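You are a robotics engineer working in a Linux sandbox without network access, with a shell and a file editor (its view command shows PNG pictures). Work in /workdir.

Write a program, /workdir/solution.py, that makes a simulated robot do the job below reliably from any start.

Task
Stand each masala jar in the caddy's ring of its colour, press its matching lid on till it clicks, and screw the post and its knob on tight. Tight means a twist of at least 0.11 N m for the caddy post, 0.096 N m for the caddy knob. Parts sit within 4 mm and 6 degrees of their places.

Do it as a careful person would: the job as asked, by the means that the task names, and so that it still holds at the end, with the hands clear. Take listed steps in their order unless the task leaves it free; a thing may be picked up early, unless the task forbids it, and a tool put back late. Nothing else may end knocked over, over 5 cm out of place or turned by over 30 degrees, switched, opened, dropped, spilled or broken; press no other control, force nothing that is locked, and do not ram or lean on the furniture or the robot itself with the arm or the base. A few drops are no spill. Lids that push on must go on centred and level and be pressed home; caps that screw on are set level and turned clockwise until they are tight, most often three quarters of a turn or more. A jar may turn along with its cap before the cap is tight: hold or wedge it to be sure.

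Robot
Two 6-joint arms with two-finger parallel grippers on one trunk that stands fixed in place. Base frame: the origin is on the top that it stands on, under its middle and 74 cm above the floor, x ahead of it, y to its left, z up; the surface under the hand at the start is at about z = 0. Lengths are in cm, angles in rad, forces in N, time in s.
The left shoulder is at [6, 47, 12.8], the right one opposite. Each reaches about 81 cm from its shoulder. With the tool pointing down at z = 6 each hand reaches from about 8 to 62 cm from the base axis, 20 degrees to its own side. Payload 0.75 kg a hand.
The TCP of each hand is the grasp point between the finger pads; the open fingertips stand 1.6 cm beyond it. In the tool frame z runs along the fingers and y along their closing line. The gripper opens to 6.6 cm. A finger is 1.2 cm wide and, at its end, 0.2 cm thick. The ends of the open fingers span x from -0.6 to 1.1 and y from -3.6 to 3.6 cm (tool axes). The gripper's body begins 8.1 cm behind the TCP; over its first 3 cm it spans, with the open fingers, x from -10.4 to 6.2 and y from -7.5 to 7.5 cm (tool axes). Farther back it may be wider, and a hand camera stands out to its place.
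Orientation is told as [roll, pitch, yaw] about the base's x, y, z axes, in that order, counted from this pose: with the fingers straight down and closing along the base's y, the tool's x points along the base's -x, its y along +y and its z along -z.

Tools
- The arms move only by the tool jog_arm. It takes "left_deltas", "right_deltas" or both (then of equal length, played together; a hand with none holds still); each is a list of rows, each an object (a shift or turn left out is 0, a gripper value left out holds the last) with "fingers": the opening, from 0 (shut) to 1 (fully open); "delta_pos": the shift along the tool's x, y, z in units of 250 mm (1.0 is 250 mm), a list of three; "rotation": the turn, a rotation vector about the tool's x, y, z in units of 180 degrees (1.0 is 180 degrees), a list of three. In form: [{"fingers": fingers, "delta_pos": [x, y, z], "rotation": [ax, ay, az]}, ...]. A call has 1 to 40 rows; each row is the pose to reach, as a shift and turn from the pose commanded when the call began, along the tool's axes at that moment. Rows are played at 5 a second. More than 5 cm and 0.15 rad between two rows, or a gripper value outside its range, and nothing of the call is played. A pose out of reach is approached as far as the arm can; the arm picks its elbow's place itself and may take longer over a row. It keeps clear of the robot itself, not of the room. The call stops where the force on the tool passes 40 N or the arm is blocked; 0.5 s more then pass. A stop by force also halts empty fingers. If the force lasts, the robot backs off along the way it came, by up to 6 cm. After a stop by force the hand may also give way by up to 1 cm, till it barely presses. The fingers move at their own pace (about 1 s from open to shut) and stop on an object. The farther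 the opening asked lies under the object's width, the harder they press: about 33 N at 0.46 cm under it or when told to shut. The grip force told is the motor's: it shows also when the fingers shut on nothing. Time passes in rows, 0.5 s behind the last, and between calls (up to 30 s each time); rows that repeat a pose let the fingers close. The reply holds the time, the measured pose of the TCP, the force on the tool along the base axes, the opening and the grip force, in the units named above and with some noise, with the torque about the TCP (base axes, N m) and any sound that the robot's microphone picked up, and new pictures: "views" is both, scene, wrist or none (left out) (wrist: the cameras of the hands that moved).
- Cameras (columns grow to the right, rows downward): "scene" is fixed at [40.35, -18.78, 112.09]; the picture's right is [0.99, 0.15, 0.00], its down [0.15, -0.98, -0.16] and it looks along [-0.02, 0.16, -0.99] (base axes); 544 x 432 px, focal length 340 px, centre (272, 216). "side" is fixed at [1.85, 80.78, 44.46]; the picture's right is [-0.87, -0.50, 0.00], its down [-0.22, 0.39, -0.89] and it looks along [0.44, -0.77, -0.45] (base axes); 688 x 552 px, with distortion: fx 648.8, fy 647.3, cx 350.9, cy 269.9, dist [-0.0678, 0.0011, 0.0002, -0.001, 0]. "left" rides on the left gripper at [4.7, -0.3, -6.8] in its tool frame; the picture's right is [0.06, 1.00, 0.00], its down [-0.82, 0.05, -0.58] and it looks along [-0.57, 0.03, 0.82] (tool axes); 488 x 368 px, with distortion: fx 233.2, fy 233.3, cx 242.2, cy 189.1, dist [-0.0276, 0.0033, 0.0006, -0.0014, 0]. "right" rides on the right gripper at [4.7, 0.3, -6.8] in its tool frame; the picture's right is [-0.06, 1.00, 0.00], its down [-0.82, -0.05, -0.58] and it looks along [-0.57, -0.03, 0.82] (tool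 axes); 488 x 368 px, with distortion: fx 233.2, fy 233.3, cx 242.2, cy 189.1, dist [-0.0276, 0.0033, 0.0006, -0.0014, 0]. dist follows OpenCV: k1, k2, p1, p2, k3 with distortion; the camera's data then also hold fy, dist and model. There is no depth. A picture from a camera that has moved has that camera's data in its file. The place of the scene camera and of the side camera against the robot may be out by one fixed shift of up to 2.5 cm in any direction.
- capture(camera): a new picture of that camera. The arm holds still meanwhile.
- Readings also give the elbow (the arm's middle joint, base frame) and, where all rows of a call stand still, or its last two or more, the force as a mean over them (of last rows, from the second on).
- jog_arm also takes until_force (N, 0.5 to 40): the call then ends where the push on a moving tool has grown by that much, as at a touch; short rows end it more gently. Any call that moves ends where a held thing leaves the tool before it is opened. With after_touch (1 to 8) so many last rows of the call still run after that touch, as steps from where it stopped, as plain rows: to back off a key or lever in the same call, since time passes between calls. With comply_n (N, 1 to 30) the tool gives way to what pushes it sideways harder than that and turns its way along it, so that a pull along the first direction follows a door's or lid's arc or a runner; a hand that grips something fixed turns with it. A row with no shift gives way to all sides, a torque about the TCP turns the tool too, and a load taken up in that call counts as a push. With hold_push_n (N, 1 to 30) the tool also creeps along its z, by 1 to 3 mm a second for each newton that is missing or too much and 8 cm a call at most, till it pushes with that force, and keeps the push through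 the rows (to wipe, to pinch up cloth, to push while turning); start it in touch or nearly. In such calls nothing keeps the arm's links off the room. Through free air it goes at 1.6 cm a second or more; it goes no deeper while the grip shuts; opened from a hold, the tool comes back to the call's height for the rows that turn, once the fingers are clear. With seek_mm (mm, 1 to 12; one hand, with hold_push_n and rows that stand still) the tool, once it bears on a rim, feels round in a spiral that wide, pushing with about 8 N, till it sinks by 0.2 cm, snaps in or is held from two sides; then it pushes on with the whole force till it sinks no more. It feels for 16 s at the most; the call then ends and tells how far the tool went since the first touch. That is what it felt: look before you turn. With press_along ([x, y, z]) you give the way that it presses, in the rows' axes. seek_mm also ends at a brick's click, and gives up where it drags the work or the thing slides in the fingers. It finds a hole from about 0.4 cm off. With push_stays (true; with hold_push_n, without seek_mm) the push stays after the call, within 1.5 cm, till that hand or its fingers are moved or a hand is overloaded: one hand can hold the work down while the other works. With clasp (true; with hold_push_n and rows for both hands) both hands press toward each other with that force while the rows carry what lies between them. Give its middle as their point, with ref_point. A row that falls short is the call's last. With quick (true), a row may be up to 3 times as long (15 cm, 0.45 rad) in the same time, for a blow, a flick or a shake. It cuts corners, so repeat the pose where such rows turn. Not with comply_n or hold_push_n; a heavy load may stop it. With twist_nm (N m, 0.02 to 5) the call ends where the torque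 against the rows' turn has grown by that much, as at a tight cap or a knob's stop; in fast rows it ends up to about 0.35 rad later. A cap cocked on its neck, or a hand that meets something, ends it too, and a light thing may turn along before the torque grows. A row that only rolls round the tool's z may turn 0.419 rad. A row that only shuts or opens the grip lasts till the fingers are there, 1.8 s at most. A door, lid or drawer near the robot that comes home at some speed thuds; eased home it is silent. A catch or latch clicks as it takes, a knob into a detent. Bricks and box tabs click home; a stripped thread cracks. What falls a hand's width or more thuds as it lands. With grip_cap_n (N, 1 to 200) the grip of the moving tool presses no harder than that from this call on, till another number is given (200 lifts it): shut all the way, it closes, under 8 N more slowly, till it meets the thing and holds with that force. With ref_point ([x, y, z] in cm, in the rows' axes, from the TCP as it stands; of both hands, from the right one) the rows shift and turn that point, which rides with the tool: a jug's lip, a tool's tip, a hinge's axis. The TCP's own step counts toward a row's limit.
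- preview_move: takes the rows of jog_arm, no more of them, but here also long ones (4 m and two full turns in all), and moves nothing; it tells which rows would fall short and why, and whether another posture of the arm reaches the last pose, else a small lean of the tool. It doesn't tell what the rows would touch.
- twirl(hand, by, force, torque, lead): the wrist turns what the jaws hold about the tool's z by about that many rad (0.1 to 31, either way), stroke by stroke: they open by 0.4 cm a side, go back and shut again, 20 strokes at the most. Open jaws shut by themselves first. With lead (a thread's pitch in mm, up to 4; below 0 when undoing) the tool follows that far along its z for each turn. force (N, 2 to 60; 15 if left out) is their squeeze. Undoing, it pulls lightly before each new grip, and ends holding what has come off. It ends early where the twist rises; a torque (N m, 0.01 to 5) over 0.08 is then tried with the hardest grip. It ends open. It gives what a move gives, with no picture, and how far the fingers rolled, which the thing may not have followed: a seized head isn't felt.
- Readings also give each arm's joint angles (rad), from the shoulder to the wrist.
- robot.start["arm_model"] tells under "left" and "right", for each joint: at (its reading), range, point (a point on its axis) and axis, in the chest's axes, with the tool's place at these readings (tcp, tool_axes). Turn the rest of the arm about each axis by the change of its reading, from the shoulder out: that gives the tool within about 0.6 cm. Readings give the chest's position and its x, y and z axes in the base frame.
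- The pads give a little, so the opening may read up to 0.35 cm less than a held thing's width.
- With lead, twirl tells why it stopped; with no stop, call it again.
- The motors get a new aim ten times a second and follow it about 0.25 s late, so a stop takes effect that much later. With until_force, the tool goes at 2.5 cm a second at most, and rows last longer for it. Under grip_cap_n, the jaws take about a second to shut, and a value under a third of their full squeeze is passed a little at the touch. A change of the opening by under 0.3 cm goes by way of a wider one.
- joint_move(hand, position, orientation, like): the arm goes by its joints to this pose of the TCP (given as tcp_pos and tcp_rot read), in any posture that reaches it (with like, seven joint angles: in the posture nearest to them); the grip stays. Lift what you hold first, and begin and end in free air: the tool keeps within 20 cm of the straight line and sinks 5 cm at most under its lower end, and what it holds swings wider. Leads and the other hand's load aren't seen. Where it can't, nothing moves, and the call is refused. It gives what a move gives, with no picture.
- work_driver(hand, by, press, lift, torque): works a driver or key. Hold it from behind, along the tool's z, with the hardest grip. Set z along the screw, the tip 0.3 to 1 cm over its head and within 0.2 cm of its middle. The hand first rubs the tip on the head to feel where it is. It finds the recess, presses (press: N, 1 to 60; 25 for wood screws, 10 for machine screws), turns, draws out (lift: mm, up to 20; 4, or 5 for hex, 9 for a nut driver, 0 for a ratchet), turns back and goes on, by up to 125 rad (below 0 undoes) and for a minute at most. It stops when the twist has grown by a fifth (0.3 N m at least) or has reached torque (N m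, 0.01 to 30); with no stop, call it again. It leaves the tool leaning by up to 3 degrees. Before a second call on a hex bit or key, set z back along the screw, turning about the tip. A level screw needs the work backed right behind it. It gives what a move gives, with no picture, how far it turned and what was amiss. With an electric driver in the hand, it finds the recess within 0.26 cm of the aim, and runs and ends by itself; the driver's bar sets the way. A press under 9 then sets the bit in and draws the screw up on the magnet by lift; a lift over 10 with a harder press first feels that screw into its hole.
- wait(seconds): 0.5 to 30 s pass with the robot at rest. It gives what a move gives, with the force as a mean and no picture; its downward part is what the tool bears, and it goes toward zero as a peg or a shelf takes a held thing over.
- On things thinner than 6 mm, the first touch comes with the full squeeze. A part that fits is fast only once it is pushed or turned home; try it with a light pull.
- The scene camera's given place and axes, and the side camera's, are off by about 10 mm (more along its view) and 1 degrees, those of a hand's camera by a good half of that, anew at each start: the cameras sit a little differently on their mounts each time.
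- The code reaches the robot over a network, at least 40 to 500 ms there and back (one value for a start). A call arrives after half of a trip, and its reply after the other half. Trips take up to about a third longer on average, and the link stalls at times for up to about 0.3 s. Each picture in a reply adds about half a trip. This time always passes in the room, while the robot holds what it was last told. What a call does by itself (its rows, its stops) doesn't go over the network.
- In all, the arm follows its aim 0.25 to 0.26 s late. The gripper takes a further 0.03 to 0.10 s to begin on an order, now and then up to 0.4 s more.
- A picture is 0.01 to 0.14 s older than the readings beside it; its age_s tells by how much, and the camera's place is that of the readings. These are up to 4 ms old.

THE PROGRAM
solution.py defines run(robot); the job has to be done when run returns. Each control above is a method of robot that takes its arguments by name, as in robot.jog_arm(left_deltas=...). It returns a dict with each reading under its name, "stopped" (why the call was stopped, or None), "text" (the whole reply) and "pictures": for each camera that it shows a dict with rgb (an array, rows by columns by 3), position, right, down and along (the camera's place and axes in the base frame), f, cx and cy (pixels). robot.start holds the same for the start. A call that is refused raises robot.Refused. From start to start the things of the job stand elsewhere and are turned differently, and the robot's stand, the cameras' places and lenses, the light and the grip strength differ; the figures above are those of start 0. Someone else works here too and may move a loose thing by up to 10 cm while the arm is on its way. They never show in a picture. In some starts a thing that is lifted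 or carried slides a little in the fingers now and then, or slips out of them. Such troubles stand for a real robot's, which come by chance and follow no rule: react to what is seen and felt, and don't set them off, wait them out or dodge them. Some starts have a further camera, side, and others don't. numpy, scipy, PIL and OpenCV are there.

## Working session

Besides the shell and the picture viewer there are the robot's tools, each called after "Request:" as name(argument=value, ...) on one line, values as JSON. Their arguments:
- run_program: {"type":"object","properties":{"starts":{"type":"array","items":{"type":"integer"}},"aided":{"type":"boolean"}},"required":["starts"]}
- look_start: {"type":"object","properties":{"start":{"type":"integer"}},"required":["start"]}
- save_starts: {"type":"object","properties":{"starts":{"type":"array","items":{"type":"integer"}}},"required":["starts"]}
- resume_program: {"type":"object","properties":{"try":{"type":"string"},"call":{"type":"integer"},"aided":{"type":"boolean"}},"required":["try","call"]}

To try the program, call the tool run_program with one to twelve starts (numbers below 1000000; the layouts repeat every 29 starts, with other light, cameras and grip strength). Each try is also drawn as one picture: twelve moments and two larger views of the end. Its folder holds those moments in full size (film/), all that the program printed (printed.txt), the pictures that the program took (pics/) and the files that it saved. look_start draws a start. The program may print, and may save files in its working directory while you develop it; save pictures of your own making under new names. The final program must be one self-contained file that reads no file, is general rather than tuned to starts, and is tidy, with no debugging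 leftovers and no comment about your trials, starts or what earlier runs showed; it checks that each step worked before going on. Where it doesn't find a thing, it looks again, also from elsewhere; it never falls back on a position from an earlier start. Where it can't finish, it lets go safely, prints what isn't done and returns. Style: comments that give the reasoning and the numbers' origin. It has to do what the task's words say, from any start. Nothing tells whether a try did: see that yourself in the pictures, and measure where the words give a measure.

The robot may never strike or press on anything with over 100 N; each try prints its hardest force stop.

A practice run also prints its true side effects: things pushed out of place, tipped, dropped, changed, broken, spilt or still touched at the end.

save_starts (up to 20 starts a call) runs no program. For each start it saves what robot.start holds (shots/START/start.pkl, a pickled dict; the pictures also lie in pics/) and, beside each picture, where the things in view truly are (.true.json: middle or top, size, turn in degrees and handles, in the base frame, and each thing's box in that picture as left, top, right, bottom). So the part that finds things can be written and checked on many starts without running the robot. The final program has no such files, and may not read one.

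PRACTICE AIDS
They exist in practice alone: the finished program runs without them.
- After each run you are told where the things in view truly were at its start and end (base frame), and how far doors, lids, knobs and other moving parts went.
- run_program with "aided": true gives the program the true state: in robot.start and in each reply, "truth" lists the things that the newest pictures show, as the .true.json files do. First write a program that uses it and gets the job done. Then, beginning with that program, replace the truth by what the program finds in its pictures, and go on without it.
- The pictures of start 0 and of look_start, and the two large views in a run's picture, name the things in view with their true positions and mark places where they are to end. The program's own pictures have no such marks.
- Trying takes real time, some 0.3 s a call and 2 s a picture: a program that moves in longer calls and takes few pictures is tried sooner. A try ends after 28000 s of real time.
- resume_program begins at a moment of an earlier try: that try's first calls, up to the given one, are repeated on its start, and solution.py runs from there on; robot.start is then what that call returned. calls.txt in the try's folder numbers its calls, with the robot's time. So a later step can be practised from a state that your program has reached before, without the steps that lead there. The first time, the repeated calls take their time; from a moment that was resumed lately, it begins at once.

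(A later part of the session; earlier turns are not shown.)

View /tmp/m.png

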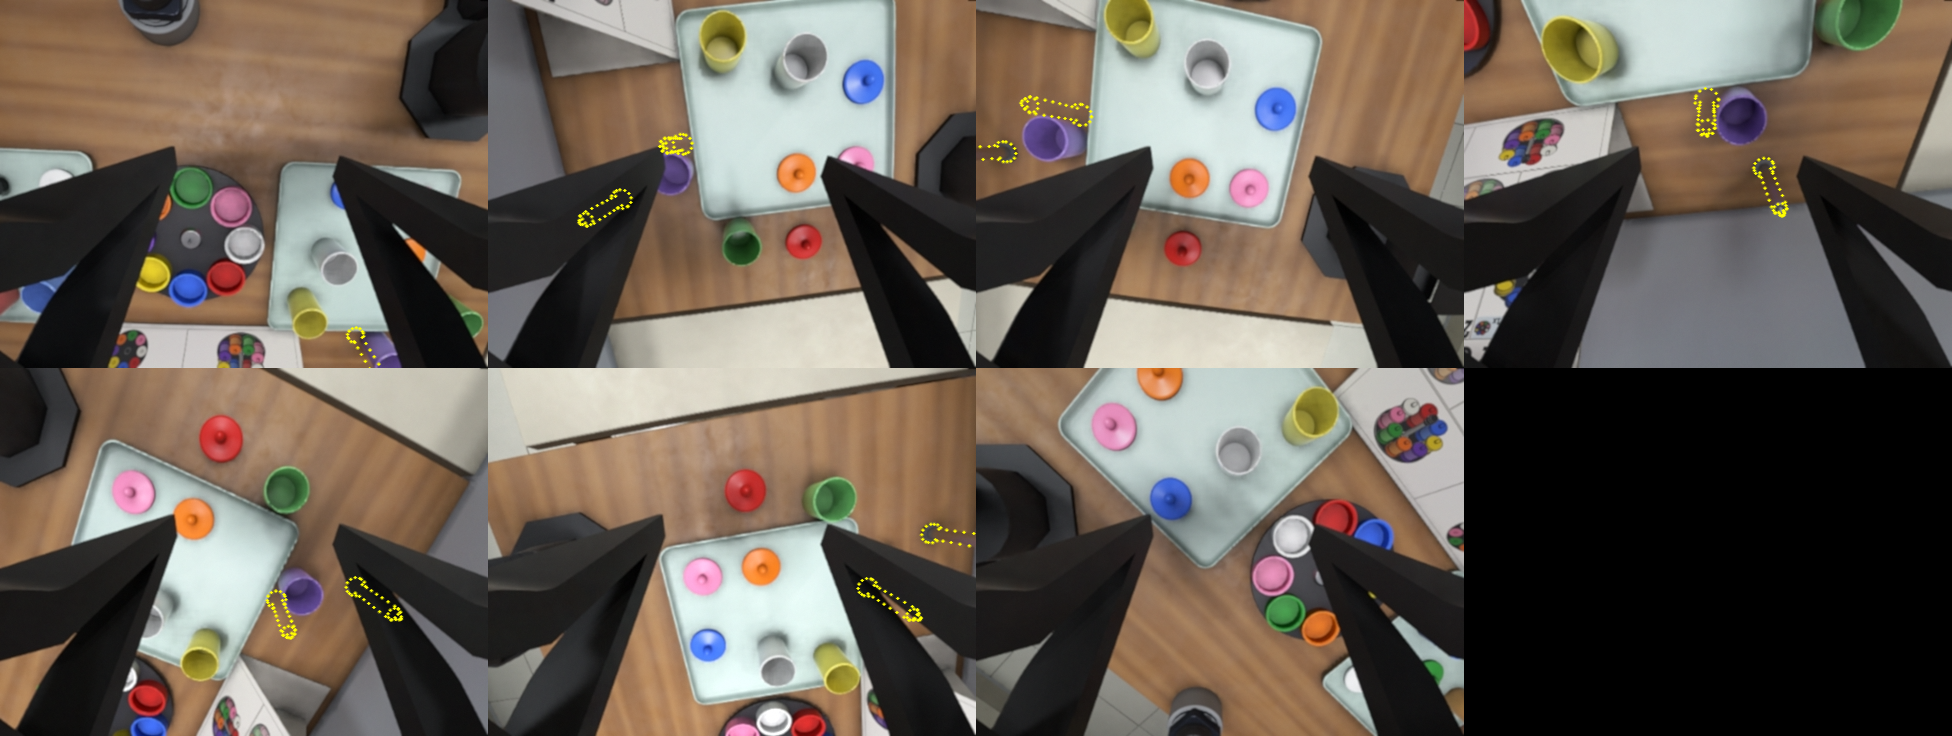

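```bash
cd /workdir; ls; wc -l src/*.py; cat src/a_head.py src/b_view.py
```

```text
dev
pics
runs
shots
solution.py
src
src_v1
start0
tmp
  101 src/a_head.py
  181 src/b_view.py
  139 src/c_shape.py
  276 src/d_arm.py
   76 src/e_find.py
  143 src/f_bench.py
  659 src/g_job.py
 1575 total
"""Assemble the spice caddy: eight jars, their lids, then the post and its knob.

The arms' readings are off by up to 6 degrees, so each arm first calibrates itself and its camera
on the caddy.  Every part is then measured from close by before it is gripped, again in the
fingers, and once more where it was put.  Lengths are in cm, angles in rad, forces in N.
"""
import itertools
import re

import cv2
import numpy as np
from scipy.optimize import least_squares, linear_sum_assignment
from scipy.spatial.transform import Rotation

UP = np.array([0.0, 0.0, 1.0])
LEVEL = np.eye(3)


class Trouble(Exception):
    """A step did not work; the message says what was seen or felt."""


# ---------------------------------------------------------------- geometry and kinematics

def turn(vector):
    """Rotation matrix (or matrices) of a rotation vector."""
    return Rotation.from_rotvec(vector).as_matrix()


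def turn_vector(matrix):
    return Rotation.from_matrix(matrix).as_rotvec()


def about_y(angle):
    c, s = np.cos(angle), np.sin(angle)
    return np.array([[c, 0, s], [0, 1, 0], [-s, 0, c]])


def about_z(angle):
    c, s = np.cos(angle), np.sin(angle)
    return np.array([[c, -s, 0], [s, c, 0], [0, 0, 1]])


def heading(angle):
    return np.array([np.cos(angle), np.sin(angle), 0.0])


def bearing(vector):
    return np.arctan2(vector[1], vector[0])


def wrap(angle):
    return (angle + np.pi) % (2 * np.pi) - np.pi


def apart(a, b):
    """Horizontal distance."""
    return np.hypot(a[..., 0] - b[..., 0], a[..., 1] - b[..., 1])


def tilt(axes):
    """Angle between a thing's own z axis and the vertical."""
    return np.arccos(np.clip(axes[2, 2], -1, 1))


FINGERS_DOWN = np.diag([-1.0, 1.0, -1.0])


def tool_axes(yaw, lean=0.0):
    """Fingers down, then leant by `lean` so that they point toward the heading `yaw`."""
    return about_z(yaw) @ about_y(-lean) @ FINGERS_DOWN


# Links of robot.start["arm_model"]; the upper arm is cranked forward by CRANK.
SHOULDER = {"left": np.array([6.0, 47.0, 12.8]), "right": np.array([6.0, -47.0, 12.8])}
UPPER_ARM, FOREARM, HAND, CRANK = 30.59, 30.0, 19.97, 0.1958
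JOINT_LOW = np.array([-3.054, -1.815, CRANK + 0.04, -3.054, -1.83, -3.054])   # the elbow stays bent
JOINT_HIGH = np.array([3.054, 1.222, 3.107, 3.054, 2.199, 3.054])


def forward(side, q):
    """TCP position and tool axes at the joint angles q."""
    axes = about_z(q[0])
    elbow = SHOULDER[side] + axes @ about_y(q[1] + CRANK)[:, 2] * UPPER_ARM
    axes = axes @ about_y(q[1] + q[2])
    wrist = elbow + axes[:, 2] * FOREARM
    axes = axes @ about_z(q[3]) @ about_y(q[4]) @ about_z(q[5])
    return wrist + axes[:, 2] * HAND, axes


def inverse(side, tcp, axes):
    """Joint angles, elbow up.  Beyond reach the elbow comes out straight."""
    wrist = tcp - axes[:, 2] * HAND - SHOULDER[side]
    bend = np.arccos(np.clip((wrist @ wrist - UPPER_ARM ** 2 - FOREARM ** 2)
                             / (2 * UPPER_ARM * FOREARM), -1, 1))
    rise = (np.arctan2(np.hypot(wrist[0], wrist[1]), wrist[2])
            - np.arctan2(FOREARM * np.sin(bend), UPPER_ARM + FOREARM * np.cos(bend)))
    rest = (about_z(bearing(wrist)) @ about_y(rise + bend)).T @ axes
    return np.array([bearing(wrist), rise - CRANK, bend + CRANK, np.arctan2(rest[1, 2], rest[0, 2]),
                     np.arccos(np.clip(rest[2, 2], -1, 1)), np.arctan2(rest[2, 1], -rest[2, 0])])


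# ---------------------------------------------------------------- pictures

# Three edges of a finger's silhouette as the hand camera sees them, each from its first to its
# second point: tool x, y beyond half the opening, tool z.  Triangulated from several openings.
FINGER_EDGES = np.array([[[1.31, 1.33, -0.98], [0.82, 0.135, 1.59]],
                         [[0.62, -0.01, 1.62], [-0.10, -0.01, 1.64]],
                         [[-0.35, 0.04, 1.17], [-2.65, 0.68, -5.05]]])


def finger_outline(opening):
    """Points along both fingers' silhouettes, and tangents, in the tool frame."""
    points, tangents = [], []
    for mirror in (-1, 1):
        for (first, last), count in zip(FINGER_EDGES + [0, opening / 2, 0], (14, 6, 20)):
            points.append(np.linspace(first, last, count) * [1, mirror, 1])
            tangents.append(np.tile((last - first) * [1, mirror, 1] * mirror, (count, 1)))
    return np.vstack(points), np.vstack(tangents)


class View:
    """A picture with the place and axes of its camera."""

    def __init__(self, picture):
        self.rgb = np.ascontiguousarray(picture["rgb"])
        self.eye = np.array(picture["position"], float)
        self.axes = Rotation.from_matrix(np.array(
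            [picture["right"], picture["down"], picture["along"]], float).T).as_matrix()
        self.focal = np.array([picture["f"], picture.get("fy", picture["f"])])
        self.middle = np.array([picture["cx"], picture["cy"]]) - 0.5   # pixel centres are whole
        self.lens = np.array(picture.get("dist", np.zeros(5)), float)
        lab = cv2.cvtColor(self.rgb.astype(np.float32) / 255, cv2.COLOR_RGB2Lab)
        self.lab = lab * np.float32([1.0, 1.5, 1.5])   # colour counts more than shading
        self.clear = np.zeros(self.rgb.shape[:2], np.float32)
        self.clear[4:-4, 4:-4] = 1

    def pixels(self, local):
        """Where points given in the camera's own frame show in the picture."""
        depth = np.maximum(local[..., 2], 1e-3)
        x, y = np.clip(local[..., 0] / depth, -3, 3), np.clip(local[..., 1] / depth, -3, 3)
        r2 = np.minimum(x * x + y * y, 4)
        k1, k2, p1, p2, _ = self.lens
        gain = 1 + r2 * (k1 + r2 * k2)
        return np.stack([x * gain + 2 * p1 * x * y + p2 * (r2 + 2 * x * x),
                         y * gain + 2 * p2 * x * y + p1 * (r2 + 2 * y * y)], -1) * self.focal + self.middle

    def project(self, points):
        return self.pixels((points - self.eye) @ self.axes)

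    def normals(self, points, tangents):
        """Pixels of outline points and the outline's unit normals there."""
        at = self.project(points)
        along = self.project(points + 0.01 * tangents) - at
        along /= np.linalg.norm(along, axis=-1, keepdims=True) + 1e-12
        return at, np.stack([along[..., 1], -along[..., 0]], -1)

    def mask(self, points):
        """Leave out what lies behind a convex body, given by points on it."""
        ahead = points[(points - self.eye) @ self.axes[:, 2] > 1]
        if len(ahead):
            cv2.fillConvexPoly(self.clear, cv2.convexHull(np.int32(self.project(ahead))), 0)

    def mask_fingers(self, tcp, axes, opening):
        """Leave out the fingers and all that lies outward of them, with a margin of 4 px."""
        for mirror in (-1, 1):
            edges = (FINGER_EDGES + [0, opening / 2, 0]) * [1, mirror, 1]
            corners = self.project(tcp + edges.reshape(-1, 3) @ axes.T)
            far = 600 * np.array([mirror, 0])
            foot = 3 * corners[-1] - 2 * corners[-2]
            tip = [corners[2, 0], corners[1, 1] - 2]
            polygon = np.int32([corners[0] + far, *corners[:2], tip, *corners[2:], foot, foot + far])
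            cv2.fillPoly(self.clear, [polygon], 0)
            cv2.polylines(self.clear, [polygon], True, 0, 7)


def sample(image, at):
    """Bilinear samples of an image at an array of pixels; zero outside it."""
    flat = at.reshape(-1, 2).astype(np.float32)
    padded = np.zeros((len(flat) // 1024 + 1, 1024, 2), np.float32)   # remap takes no long rows
    padded.reshape(-1, 2)[:len(flat)] = flat
    values = cv2.remap(image, padded, None, cv2.INTER_LINEAR)
    return values.reshape((-1,) + image.shape[2:])[:len(flat)].reshape(at.shape[:-1] + image.shape[2:])


def seen_colour(views, points):
    """Median RGB at some points of the room."""
    pixels = []
    for view in views:
        at = view.project(points)
        pixels.append(sample(view.rgb, at)[sample(view.clear, at) > 0.5])
    return np.median(np.vstack(pixels), 0) if sum(map(len, pixels)) else np.ones(3)


def find_edges(view, at, normals, window, least=2.5):
    """The strongest edge near each pixel, sought along its normal: pixels and which were found."""
    steps = np.arange(-window - 1, window + 1.01, 0.5)
    across = at[:, None] + normals[:, None] * steps[:, None]
    profile = sample(view.lab, across)
    slope = np.linalg.norm(profile[:, 2:] - profile[:, :-2], axis=2)
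    steps = steps[1:-1]
    peak = (slope[:, 1:-1] >= slope[:, :-2]) & (slope[:, 1:-1] > slope[:, 2:])
    peak &= sample(view.clear, across[:, 2:-2]) > 0.5
    merit = peak * np.sqrt(slope[:, 1:-1]) * np.exp(-0.5 * (steps[1:-1] / (0.8 * window)) ** 2)
    rows, best = np.arange(len(at)), merit.argmax(1) + 1
    before, top, after = slope[rows, best - 1], slope[rows, best], slope[rows, best + 1]
    shift = steps[best] + 0.25 * (before - after) / np.minimum(before - 2 * top + after, -1e-6)
    found = (merit.max(1) > 0) & (top > least)
    return at + normals * np.where(found, shift, 0)[:, None], found


def climb(score, spread, rounds=7, tries=500):
    """Maximise score(rows of parameters) by random search that narrows on the best so far."""
    generator = np.random.default_rng(0)
    best, spread = np.zeros(len(spread)), np.array(spread, float)
    for _ in range(rounds):
        rows = best + generator.normal(size=(tries, len(spread))) * spread
        rows[0] = best
        scores = score(rows)
        best, spread = rows[scores.argmax()], spread * 0.6
    return best, scores.max()


class Fit:
    """A model's pose as found in pictures, with the edge pixels that bear it out."""

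    def __init__(self, place, axes):
        self.place, self.axes = np.array(place, float), axes
        self.matches = []    # per view: model points, their edge pixels, normals
        self.support = 0.0   # share of the visible outline that lies on an edge
        self.count = 0
        self.spread = np.full(6, np.inf)


WIDE = (12, 10, 8, 6, 5, 4, 3, 2, 2)   # search windows, in px, for a rough first guess


def fit_outline(views, outline, place, axes, slack, windows=(5, 4, 3, 2, 2), hidden=None):
    """Move a model till its outline lies on the pictures' edges.

    outline(eye) gives points and tangents in the model's frame.  slack holds the standard
    deviations of the first guess: three shifts and three turns, along the base axes.
    """
    slack = np.maximum(np.array(slack, float), 1e-5)
    change = np.zeros(6)
    fit = Fit(place, axes)
    for window in windows:
        fit.matches, visible = [], 0
        for view in views:
            points, tangents = outline(fit.axes.T @ (view.eye - fit.place))
            world = fit.place + points @ fit.axes.T
            at, normals = view.normals(world, tangents @ fit.axes.T)
            shown = sample(view.clear, at) > 0.5
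            if hidden is not None:
                shown &= ~hidden(view.eye, world)
            edge, found = find_edges(view, at, normals, window)
            found &= shown
            visible += shown.sum()
            fit.matches.append((points[found], edge[found], normals[found]))

        def misses(x):
            moved = turn(x[3:]) @ axes
            return np.concatenate([((view.project(place + x[:3] + points @ moved.T) - edge) * normals).sum(1)
                                   for view, (points, edge, normals) in zip(views, fit.matches)])

        miss = misses(change)
        slopes = np.array([(misses(change + step) - miss) / 1e-4 for step in np.eye(6) * 1e-4]).T
        step, scale = np.zeros(6), max(0.5, window / 4)
        for _ in range(6):   # reweighted least squares, so that false edges count little
            weight = 1 / (scale ** 2 + (miss + slopes @ step) ** 2)
            stiffness = slopes.T @ (slopes * weight[:, None]) + np.diag(slack ** -2)
            step = -np.linalg.solve(stiffness, slopes.T @ (weight * miss) + change / slack ** 2)
        change += step
        fit.place, fit.axes = place + change[:3], turn(change[3:]) @ axes
    close = np.abs(misses(change)) < 0.8
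    ends = np.cumsum([len(points) for points, _, _ in fit.matches])
    fit.matches = [tuple(part[keep] for part in match)
                   for match, keep in zip(fit.matches, np.split(close, ends[:-1]))]
    fit.count, fit.support = close.sum(), close.sum() / max(visible, 1)
    fit.spread = np.sqrt(np.diag(np.linalg.inv(stiffness)))
    return fit
```

```bash
cd /workdir; cat src/c_shape.py src/d_arm.py
```

```text
# ---------------------------------------------------------------- the parts' shapes

class Shape:
    """A round part, given by its profile: (radius, height) from the foot up.

    It is pinched `pinch` above its foot, where the shut fingers read `width`.  From very close,
    its outline is to be trusted from the height `sharp` up.
    """

    def __init__(self, name, profile, pinch=None, width=None, creases=(), sharp=-1):
        self.name, self.pinch, self.width, self.creases, self.sharp = name, pinch, width, creases, sharp
        self.r, self.z = np.array(profile, float).T
        self.radius, self.height = self.r.max(), self.z.max()
        self.tiers = [(r, z) for r, z in profile if not ((self.r >= r) & (self.z > z)).any()]
        # Outward normal of the underside, of each band between two circles, and of the top.
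        normals = np.vstack([[0, -1], np.c_[np.diff(self.z), -np.diff(self.r)], [0, 1]])
        self.normals = normals / np.linalg.norm(normals, axis=1, keepdims=True)

    def blocks(self, eye, points, margin=0.0):
        """Which points the part hides from the eye; all in the part's own frame."""
        rays = eye - points
        rays /= np.linalg.norm(rays, axis=1, keepdims=True)
        span = self.radius + self.height / 2
        middle = np.maximum((([0, 0, self.height / 2] - points) * rays).sum(1), span + 0.2)
        walk = points[:, None] + rays[:, None] * (middle[:, None] + np.linspace(-span, span, 60))[..., None]
        radius = np.interp(walk[..., 2], self.z, self.r + margin, left=0, right=0)
        return (np.hypot(walk[..., 0], walk[..., 1]) < radius).any(1)

    def outline(self, eye, spacing=0.3):
        """Points and tangents of the silhouette and the visible creases, seen from the eye."""
        distance, toward = max(np.hypot(eye[0], eye[1]), 1e-6), bearing(eye)
        points, tangents = [], []
        for i, (r, z) in enumerate(zip(self.r, self.z)):
            angle = np.linspace(0, 2 * np.pi, int(2 * np.pi * r / spacing) + 6, endpoint=False)
            below, above = (n_r * (distance * np.cos(angle - toward) - r) + n_z * (eye[2] - z) > 0
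                            for n_r, n_z in self.normals[i:i + 2])
            (r0, z0), (r1, z1) = self.normals[i:i + 2]
            if r0 * z1 > z0 * r1:   # only a convex corner can be seen in silhouette
                angle = angle[below | above if i in self.creases else below != above]
                points.append(np.c_[r * np.cos(angle), r * np.sin(angle), np.full(len(angle), z)])
                tangents.append(np.c_[-np.sin(angle), np.cos(angle), np.zeros(len(angle))])
            grazing = (r - z1 / r1 * (eye[2] - z)) / distance if i + 1 < len(self.r) and r1 > 0.01 else 2
            if abs(grazing) < 1:
                for angle in toward + np.array([-1, 1]) * np.arccos(grazing):
                    first, last = (self.r[k] * heading(angle) + self.z[k] * UP for k in (i, i + 1))
                    count = int(np.linalg.norm(last - first) / spacing) + 1
                    points.append(first + (np.arange(count)[:, None] + 0.5) / count * (last - first))
                    tangents.append(np.tile(last - first, (count, 1)))
        points, tangents = np.vstack(points), np.vstack(tangents)
        seen = ~self.blocks(eye, points, -0.04)
        return points[seen], tangents[seen]

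    def hull(self, place, axes):
        """Points all over the part's surface, in a given pose."""
        return place + np.vstack([circles(z * UP[None], r, 16)[0] for r, z in zip(self.r, self.z)]) @ axes.T

    def sharp_outline(self, eye):
        points, tangents = self.outline(eye)
        return points[points[:, 2] > self.sharp], tangents[points[:, 2] > self.sharp]


# Profiles fitted to close pictures from several sides.
JAR = Shape("jar", [(2.53, 0), (2.87, 6.2), (2.8, 6.4)], 4.9, 5.43)
LID = Shape("lid", [(3.2, 0), (3.2, 0.52), (2.7, 0.98), (0.72, 1.4), (0.75, 2.0), (0.62, 2.4),
                    (0.33, 2.87), (0.1, 3.0)], 2.0, 1.38)
POST = Shape("post", [(1.55, 0), (1.55, 0.45), (0.88, 0.6), (0.88, 10.32), (0.8, 10.4), (0.29, 10.41),
                      (0.29, 11.38), (0.18, 11.5)], 6.8, 1.66, creases=(4,), sharp=10)   # its shaft mirrors
KNOB = Shape("knob", [(1.22, 0), (1.22, 1.6), (1.82, 1.62), (1.82, 2.95), (1.5, 3.3)], 1.3, 3.62)
# The caddy is a round plate with eight rings and, in its middle, a hub that bears the post's stud.
PLATE = Shape("plate", [(12.5, 0), (12.5, 1.0)])
RING = Shape("ring", [(3.26, 0), (3.26, 1.8)], creases=(1,))
HUB = Shape("hub", [(1.95, 0), (1.62, 0.73), (0.28, 0.75), (0.28, 2.0)], creases=(1,))

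# The rings follow each other counter-clockwise in this order; the numbers are OpenCV hues.
HUES = {"blue": 112, "red": 0, "white": None, "pink": 168,
        "green": 60, "orange": 13, "purple": 135, "yellow": 26}
COLOURS = list(HUES)
RINGS = 9.09 * np.array([heading(i * np.pi / 4) for i in range(8)])
RING_TOP = PLATE.height + RING.height


def circles(centres, radius, count):
    """Points and tangents of level circles."""
    spokes = np.array([heading(a) for a in np.linspace(0, 2 * np.pi, count, endpoint=False)])
    return ((centres[:, None] + radius * spokes).reshape(-1, 3),
            np.tile(np.cross(UP, spokes), (len(centres), 1)))


RING_OUTLINE = circles(RINGS + RING_TOP * UP, RING.radius, 48)


def colour_maps(view):
    """For each colour, how well every pixel and its neighbours match it, from 0 to 1."""
    hue, saturation, value = cv2.split(cv2.cvtColor(view.rgb, cv2.COLOR_RGB2HSV).astype(np.float32))
    maps = {}
    for colour, own in HUES.items():
        if own is None:
            match = np.clip((50 - saturation) / 20, 0, 1) * np.clip((value - 80) / 30, 0, 1)
        else:
            match = np.exp(-0.5 * (((hue - own + 90) % 180 - 90) / 5) ** 2) * (value > 30)
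            match *= np.clip((saturation - (60 if colour in ("pink", "green", "purple") else 130)) / 40, 0, 1)
        maps[colour] = cv2.GaussianBlur((match * view.clear).astype(np.float32), (0, 0), 2)
    return maps


def ring_score(view, maps, places, axes, tops=(RING_TOP,) * 8):
    """How well the rings' colours show where each of many poses of the caddy would put them.

    tops are the heights of the rings, or of the jars or lids that fill them.
    """
    total = 0
    for colour, ring, top in zip(COLOURS, RINGS, tops):
        points = circles((ring + top * UP)[None], 2.7, 10)[0]
        world = places[:, None] + points @ np.swapaxes(axes, -1, -2)
        total = total + sample(maps[colour], view.project(world)).mean(1) * (0.3 if colour == "white" else 1)
    return total


def search_caddy(view, near, within, tops=(RING_TOP,) * 8):
    """By its ring colours alone, the caddy's score (up to 7.3), place and axes."""
    maps = colour_maps(view)
    grid = np.mgrid[-within:within + 0.1:1.5, -within:within + 0.1:1.5, 0:1].reshape(3, -1).T + near
    yaws = np.radians(np.arange(0, 360, 9))
    scores = np.array([ring_score(view, maps, grid, about_z(yaw), tops) for yaw in yaws])
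    i, j = np.unravel_index(scores.argmax(), scores.shape)
    x, score = climb(lambda x: ring_score(view, maps, grid[j] + x * [1, 1, 0], turn((yaws[i] + x[:, 2:]) * UP), tops),
                     [0.8, 0.8, 0.08], rounds=4)
    return score, grid[j] + x * [1, 1, 0], about_z(yaws[i] + x[2])


def match_rings(view, place, axes):
    """The empty caddy's pose, free in all six ways, in the picture of an uncalibrated camera."""
    maps = colour_maps(view)
    x, _ = climb(lambda x: ring_score(view, maps, place + x[:, :3], turn(x[:, 3:]) @ axes),
                 [2, 2, 1, 0.05, 0.05, 0.1])
    return fit_outline([view], lambda eye: RING_OUTLINE, place + x[:3], turn(x[3:]) @ axes,
                       [2, 2, 2, 0.1, 0.1, 0.1], (10, 8, 8, 6, 6, 4, 4, 3, 2, 2))


# ---------------------------------------------------------------- one arm and its camera

OPEN = 6.6   # the gripper's full opening
EASY_REACH, FULL_REACH = 60.15, 60.48   # shoulder to wrist with the elbow still bent by 0.25 and 0.12 rad


class Arm:
    """An arm, driven in true poses: its readings corrected by the calibrated joint offsets."""

    def __init__(self, robot, side):
        self.robot, self.side, self.shoulder = robot, side, SHOULDER[side]
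        self.offsets = np.zeros(6)
        self.reply = robot.start
        self.aim = tcp, axes = self.reading()   # the pose last commanded, in the readings' terms
        self.picture = robot.start["pictures"][side]
        first = View(self.picture)
        self.given_mount = self.mount = (axes.T @ (first.eye - tcp), axes.T @ first.axes)
        self.parked = False
        self.lean = None    # the lean of its trip, until that has ended well
        self.white = None   # what white looks like to its camera
        self.load = None    # the part in its fingers,
        self.foot = self.load_axes = None   # and that part's foot and axes in the tool frame
        self.clicked = False   # whether a click was heard since it took that part
        self.caddy = None   # place and axes of the caddy as this arm measures them

    def reading(self):
        return (np.array(self.reply[self.side + "_tcp_pos"]),
                Rotation.from_euler("xyz", self.reply[self.side + "_tcp_rot"]).as_matrix() @ FINGERS_DOWN)

    def to_true(self, tcp, axes):
        return forward(self.side, inverse(self.side, tcp, axes) + self.offsets)

    def to_read(self, tcp, axes):
        """The pose to command, kept inside the joints' ranges: a row that fell short would leave
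        the robot's commanded pose, from which all rows count, unknown."""
        joints = inverse(self.side, *self.within_reach(tcp, axes, FULL_REACH)) - self.offsets
        return forward(self.side, np.clip(joints, JOINT_LOW + 0.04, JOINT_HIGH - 0.04))

    @property
    def pose(self):
        return self.to_true(*self.reading())

    @property
    def opening(self):
        return self.reply[self.side + "_width"]

    @property
    def holds(self):
        return self.load is not None and abs(self.opening - self.load.shape.width) < 0.5

    @property
    def push(self):
        """How hard the hand presses down, within about 3 N of friction."""
        return self.reply[self.side + "_force"][2]

    @property
    def twist(self):
        """How hard the hand turns clockwise, with up to 0.04 N m of its roll joint's friction."""
        return -np.dot(self.reply[self.side + "_ft_torque"], self.reading()[1][:, 2])

    def load_points(self):
        """The rim of the held part's foot in the tool frame, as balls without radius.  A long
        part gets room to slide down."""
        if not self.load:
            return np.zeros((0, 4))
        shape = self.load.shape
        rim = circles(min(shape.pinch + 2.5 - shape.height, 0) * UP[None], shape.radius, 8)[0]
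        return np.c_[self.foot + rim @ self.load_axes.T, np.zeros(8)]

    def mount_view(self, view):
        """Give a view of this arm's camera the place that the calibration says it had."""
        view.tcp, view.tool = forward(self.side, view.joints + self.offsets)
        view.eye, view.axes = view.tcp + view.tool @ self.mount[0], view.tool @ self.mount[1]

    def view(self):
        """The hand camera's picture in the last reply."""
        self.picture = self.reply["pictures"][self.side]
        view = View(self.picture)
        view.joints = inverse(self.side, *self.reading())
        self.mount_view(view)
        view.mask_fingers(view.tcp, view.tool, self.opening)
        return view

    def own_view(self):
        """The last picture with its camera given in the tool frame, and the fingers as they are now."""
        view = View(self.picture)
        view.eye, view.axes = self.mount
        view.mask_fingers(np.zeros(3), LEVEL, self.opening)
        return view

    def match_fingers(self, views):
        """Edges of the open fingers in the mean of some views, where the room blurs away."""
        view = View({**self.picture, "rgb": np.mean([v.rgb for v in views], 0).astype(np.uint8)})
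        view.eye, view.axes = self.given_mount
        points, tangents = finger_outline(self.opening)
        inward = view.normals(points, tangents)[1]
        light = cv2.GaussianBlur(np.minimum(view.lab[..., 0], 30), (0, 0), 1.5)

        def darker_inside(shifts):
            at = view.project(points + shifts[:, None])
            return sum((sample(light, at - gap * inward) - sample(light, at + gap * inward)).mean(1)
                       for gap in (2, 5, 10, 18))

        shift, _ = climb(darker_inside, [0.8, 0.8, 0.8], rounds=9, tries=1500)
        return view, fit_outline([view], lambda eye: (points, tangents), shift, LEVEL,
                                 [1, 1, 1, 0.02, 0.02, 0.02])

    def adjust(self, views, matches, fingers=None):
        """Fit the joint offsets, the camera's mount and the caddy's pose to all edges at once."""
        place, axes = self.caddy
        # What to expect: offsets mostly in the wrist, the mount within 0.6 cm and 0.6 degrees.
        slack = np.r_[np.radians([0.5, 1, 1, 3, 3, 3]), [0.5] * 3, [0.01] * 3, 3, 3, 0.1, 0.2]

        def misses(x):
            self.offsets = x[:6]
            self.mount = (self.given_mount[0] + x[6:9], turn(x[9:12]) @ self.given_mount[1])
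            self.caddy = (place * [1, 1, 0] + x[12:15], about_z(x[15]) @ axes)
            parts = []
            for view, (points, edge, normals) in zip(views, matches):
                self.mount_view(view)
                parts.append(((view.project(self.caddy[0] + points @ self.caddy[1].T) - edge) * normals).sum(1))
            if fingers:
                view, (points, edge, normals) = fingers[0], fingers[1].matches[0]
                view.eye, view.axes = self.mount
                parts.append(3 * ((view.project(points) - edge) * normals).sum(1))
            return np.concatenate(parts + [2 * x / slack])

        best = least_squares(misses, np.zeros(16), x_scale=slack).x
        return np.sqrt(np.mean(misses(best)[:-16] ** 2))

    def steps(self, path, step):
        """One pose for each row along a path, within the rows' limits of shift and turn."""
        last, last_axes = self.aim
        poses = []
        for tcp, axes in path:
            way, swing = np.linalg.norm(tcp - last), turn_vector(last_axes.T @ axes)
            count = int(max(way / step, np.linalg.norm(swing) / 0.148)) + 1
            poses += [(last + share * (tcp - last), last_axes @ turn(share * swing))
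                      for share in np.arange(1, count + 1) / count]
            last, last_axes = tcp, axes
        return poses

    def move(self, *path, fingers=None, step=4.9, rest=0, look=False, **options):
        """Go through true poses, then stand still for `rest` rows; the view there if `look`.

        A stop that the caller has not asked for is trouble.
        """
        poses = self.steps([self.to_read(*pose) for pose in path] or [self.aim], step)
        poses += poses[-1:] * max(rest, 2 * look)   # a picture needs the arm at rest
        grip = {} if fingers is None else {"fingers": float(np.clip(fingers / OPEN, 0, 1))}
        for first in range(0, len(poses), 40):
            (start, start_axes), batch = self.aim, poses[first:first + 40]
            rows = [{"delta_pos": (start_axes.T @ (tcp - start) / 25).tolist(),
                     "rotation": (turn_vector(start_axes.T @ axes) / np.pi).tolist(), **grip}
                    for tcp, axes in batch]
            if look and first + 40 >= len(poses):
                options["views"] = "wrist"
            try:
                self.reply = self.robot.jog_arm(**{self.side + "_deltas": rows}, **options)
            except self.robot.Refused as refusal:
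                raise Trouble(f"the {self.side} arm refused a move: {refusal}") from refusal
            self.clicked |= bool(re.search("heard.*(snap|click)", self.reply["text"]))
            short = "out of reach" in self.reply["text"] or np.linalg.norm(self.reading()[0] - batch[-1][0]) > 5
            self.aim = self.reading() if self.reply["stopped"] or short else batch[-1]
            if short and not self.reply["stopped"]:
                raise Trouble(f"the {self.side} arm fell short of its aim")
            if self.reply["stopped"] and "twist_nm" not in options:
                raise Trouble(f"the {self.side} arm stopped: {self.reply['stopped']}")
        return self.view() if look else None

    def arc(self, first, last, bow=0.0):
        """Poses from one to another by the joints' straight way, the height changing evenly;
        half way they are drawn toward the shoulder by `bow`."""
        ends = [inverse(self.side, *first), inverse(self.side, *last)]

        def pose(share):
            q = ends[0] + share * (ends[1] - ends[0])
            tcp, axes = forward(self.side, q)
            tcp[2] = min(tcp[2], first[0][2] + share * (last[0][2] - first[0][2]))
            return tcp - bow * np.sin(np.pi * share) * heading(q[0]), axes

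        shares = np.linspace(0, 1, 11)
        poses = [pose(share) for share in shares]
        rows = np.cumsum([0] + [max(np.linalg.norm(b[0] - a[0]) / 4.4,
                                    np.linalg.norm(turn_vector(a[1].T @ b[1])) / 0.135, 1e-6)
                                for a, b in zip(poses, poses[1:])])
        return [pose(share) for share in np.interp(np.linspace(0, rows[-1], int(rows[-1]) + 2), rows, shares)[1:]]

    def swing(self, tcp, axes, **options):
        """Go to a pose along an arc; for moves above everything on the table."""
        return self.move(*self.arc(self.to_true(*self.aim), (tcp, axes)), **options)

    def shift(self, by, **options):
        """Move the commanded pose along the base axes."""
        tcp, axes = self.to_true(*self.aim)
        return self.move((tcp + by, axes), **options)

    def at(self, point):
        """Where a point of the tool frame is now."""
        tcp, axes = self.pose
        return tcp + axes @ point

    def steer(self, point, goal, axes, **options):
        """The soft joints rest some millimetres off their aim: add what `point` of the tool frame
        is missing to `goal`, and what the tool is missing to `axes`.  Up to 3 mm too low are left
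        alone, as friction that changes sides would make the arm hunt."""
        aim, aim_axes = self.to_true(*self.aim)
        miss, swing = goal - self.at(point), turn_vector(axes @ self.pose[1].T)
        if np.linalg.norm(swing) > 0.015:   # less than that is lost in the wrist's friction
            axes = turn(0.8 * swing) @ aim_axes
        else:
            axes = aim_axes
        miss = [0.9 * miss[0], 0.9 * miss[1], miss[2] - np.clip(miss[2], 0, 0.3)]
        return self.move((aim + aim_axes @ point + miss - axes @ point, axes), step=2, **options)

    def centre(self, point, goal, axes, within, tries=4):
        """Steer sideways only, till the point is over the goal; returns how far off it stays."""
        height = self.at(point)[2]
        for _ in range(tries):
            if apart(self.at(point), goal) > within:
                self.steer(point, np.r_[goal[:2], max(height, self.at(point)[2])], axes)
        return apart(self.at(point), goal)

    def roll(self, point, axes, angle, sink=0.0, **options):
        """Turn the tool clockwise about the vertical through a point of its frame; returns the
        angle that it got.  What the aim is set off from `axes`, to make up for sag, stays put."""
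        aim, aim_axes = self.to_true(*self.aim)
        pivot, sag, roll = aim + aim_axes @ point, aim_axes @ axes.T, inverse(self.side, *self.reading())[5]

        def pose(share):
            turned = sag @ about_z(-share * angle) @ axes
            return pivot - share * sink * UP - turned @ point, turned

        self.move(*map(pose, np.linspace(0, 1, int(abs(angle) / 0.145) + 2)[1:]), **options)
        share = 1.0
        if self.reply["stopped"]:   # a stop makes the measured pose the aim, so the sag is made up anew
            share = (inverse(self.side, *self.reading())[5] - roll) / angle
            self.move(pose(share))
        return share * angle

    def stretch(self, tcp, axes, reach=EASY_REACH):
        """How far a pose lies beyond reach (below 0: within it), measured outward."""
        wrist = tcp - axes[:, 2] * HAND - self.shoulder
        return np.hypot(wrist[0], wrist[1]) - np.sqrt(max(reach ** 2 - wrist[2] ** 2, 0))

    def within_reach(self, tcp, axes, reach=EASY_REACH):
        """The pose, drawn toward the shoulder as far as it has to be."""
        outward = heading(bearing(tcp - axes[:, 2] * HAND - self.shoulder))
        return tcp - max(self.stretch(tcp, axes, reach), 0) * outward, axes

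    def calibrate(self, place, axes):
        """Look at the empty caddy with the wrist turned and leant several ways, and adjust."""
        self.caddy, self.offsets, self.mount = (place, axes), np.zeros(6), self.given_mount
        yaw, distance = bearing(place - self.shoulder), apart(place, self.shoulder)
        views, matches = [], []
        # Distance short of the caddy, shift to the left, height, turn and lean of the tool.
        for back, aside, height, twist, lean in [(9, -4, 17.5, 1, 0), (10, 0, 18, 0, 0), (9, 4, 17.5, -1, 0),
                                                 (16, 0, 17, 0, 0.5), (20, 0, 27, 0, 0.2)]:
            tcp = (self.shoulder * [1, 1, 0] + np.clip(distance - back, 36, 51) * heading(yaw)
                   + aside * heading(yaw + np.pi / 2) + height * UP)
            view = self.swing(tcp, tool_axes(yaw + twist, lean), look=True)
            fit = match_rings(view, *self.caddy)
            if fit.support > 0.6 and fit.count > 120:
                views.append(view)
                matches.append(fit.matches[0])
                self.adjust(views, matches)
        if len(views) < 4:
            raise Trouble(f"the {self.side} camera did not find the caddy's rings")
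        fingers = self.match_fingers(views)
        error = self.adjust(views, matches, fingers)
        if fingers[1].support < 0.7 or error > 0.8:
            raise Trouble(f"the {self.side} arm's calibration does not fit its pictures")
        self.white = seen_colour(views, self.caddy[0] + circles(
            (RINGS[COLOURS.index("white")] + RING_TOP * UP)[None], 2.0, 24)[0] @ self.caddy[1].T)
```

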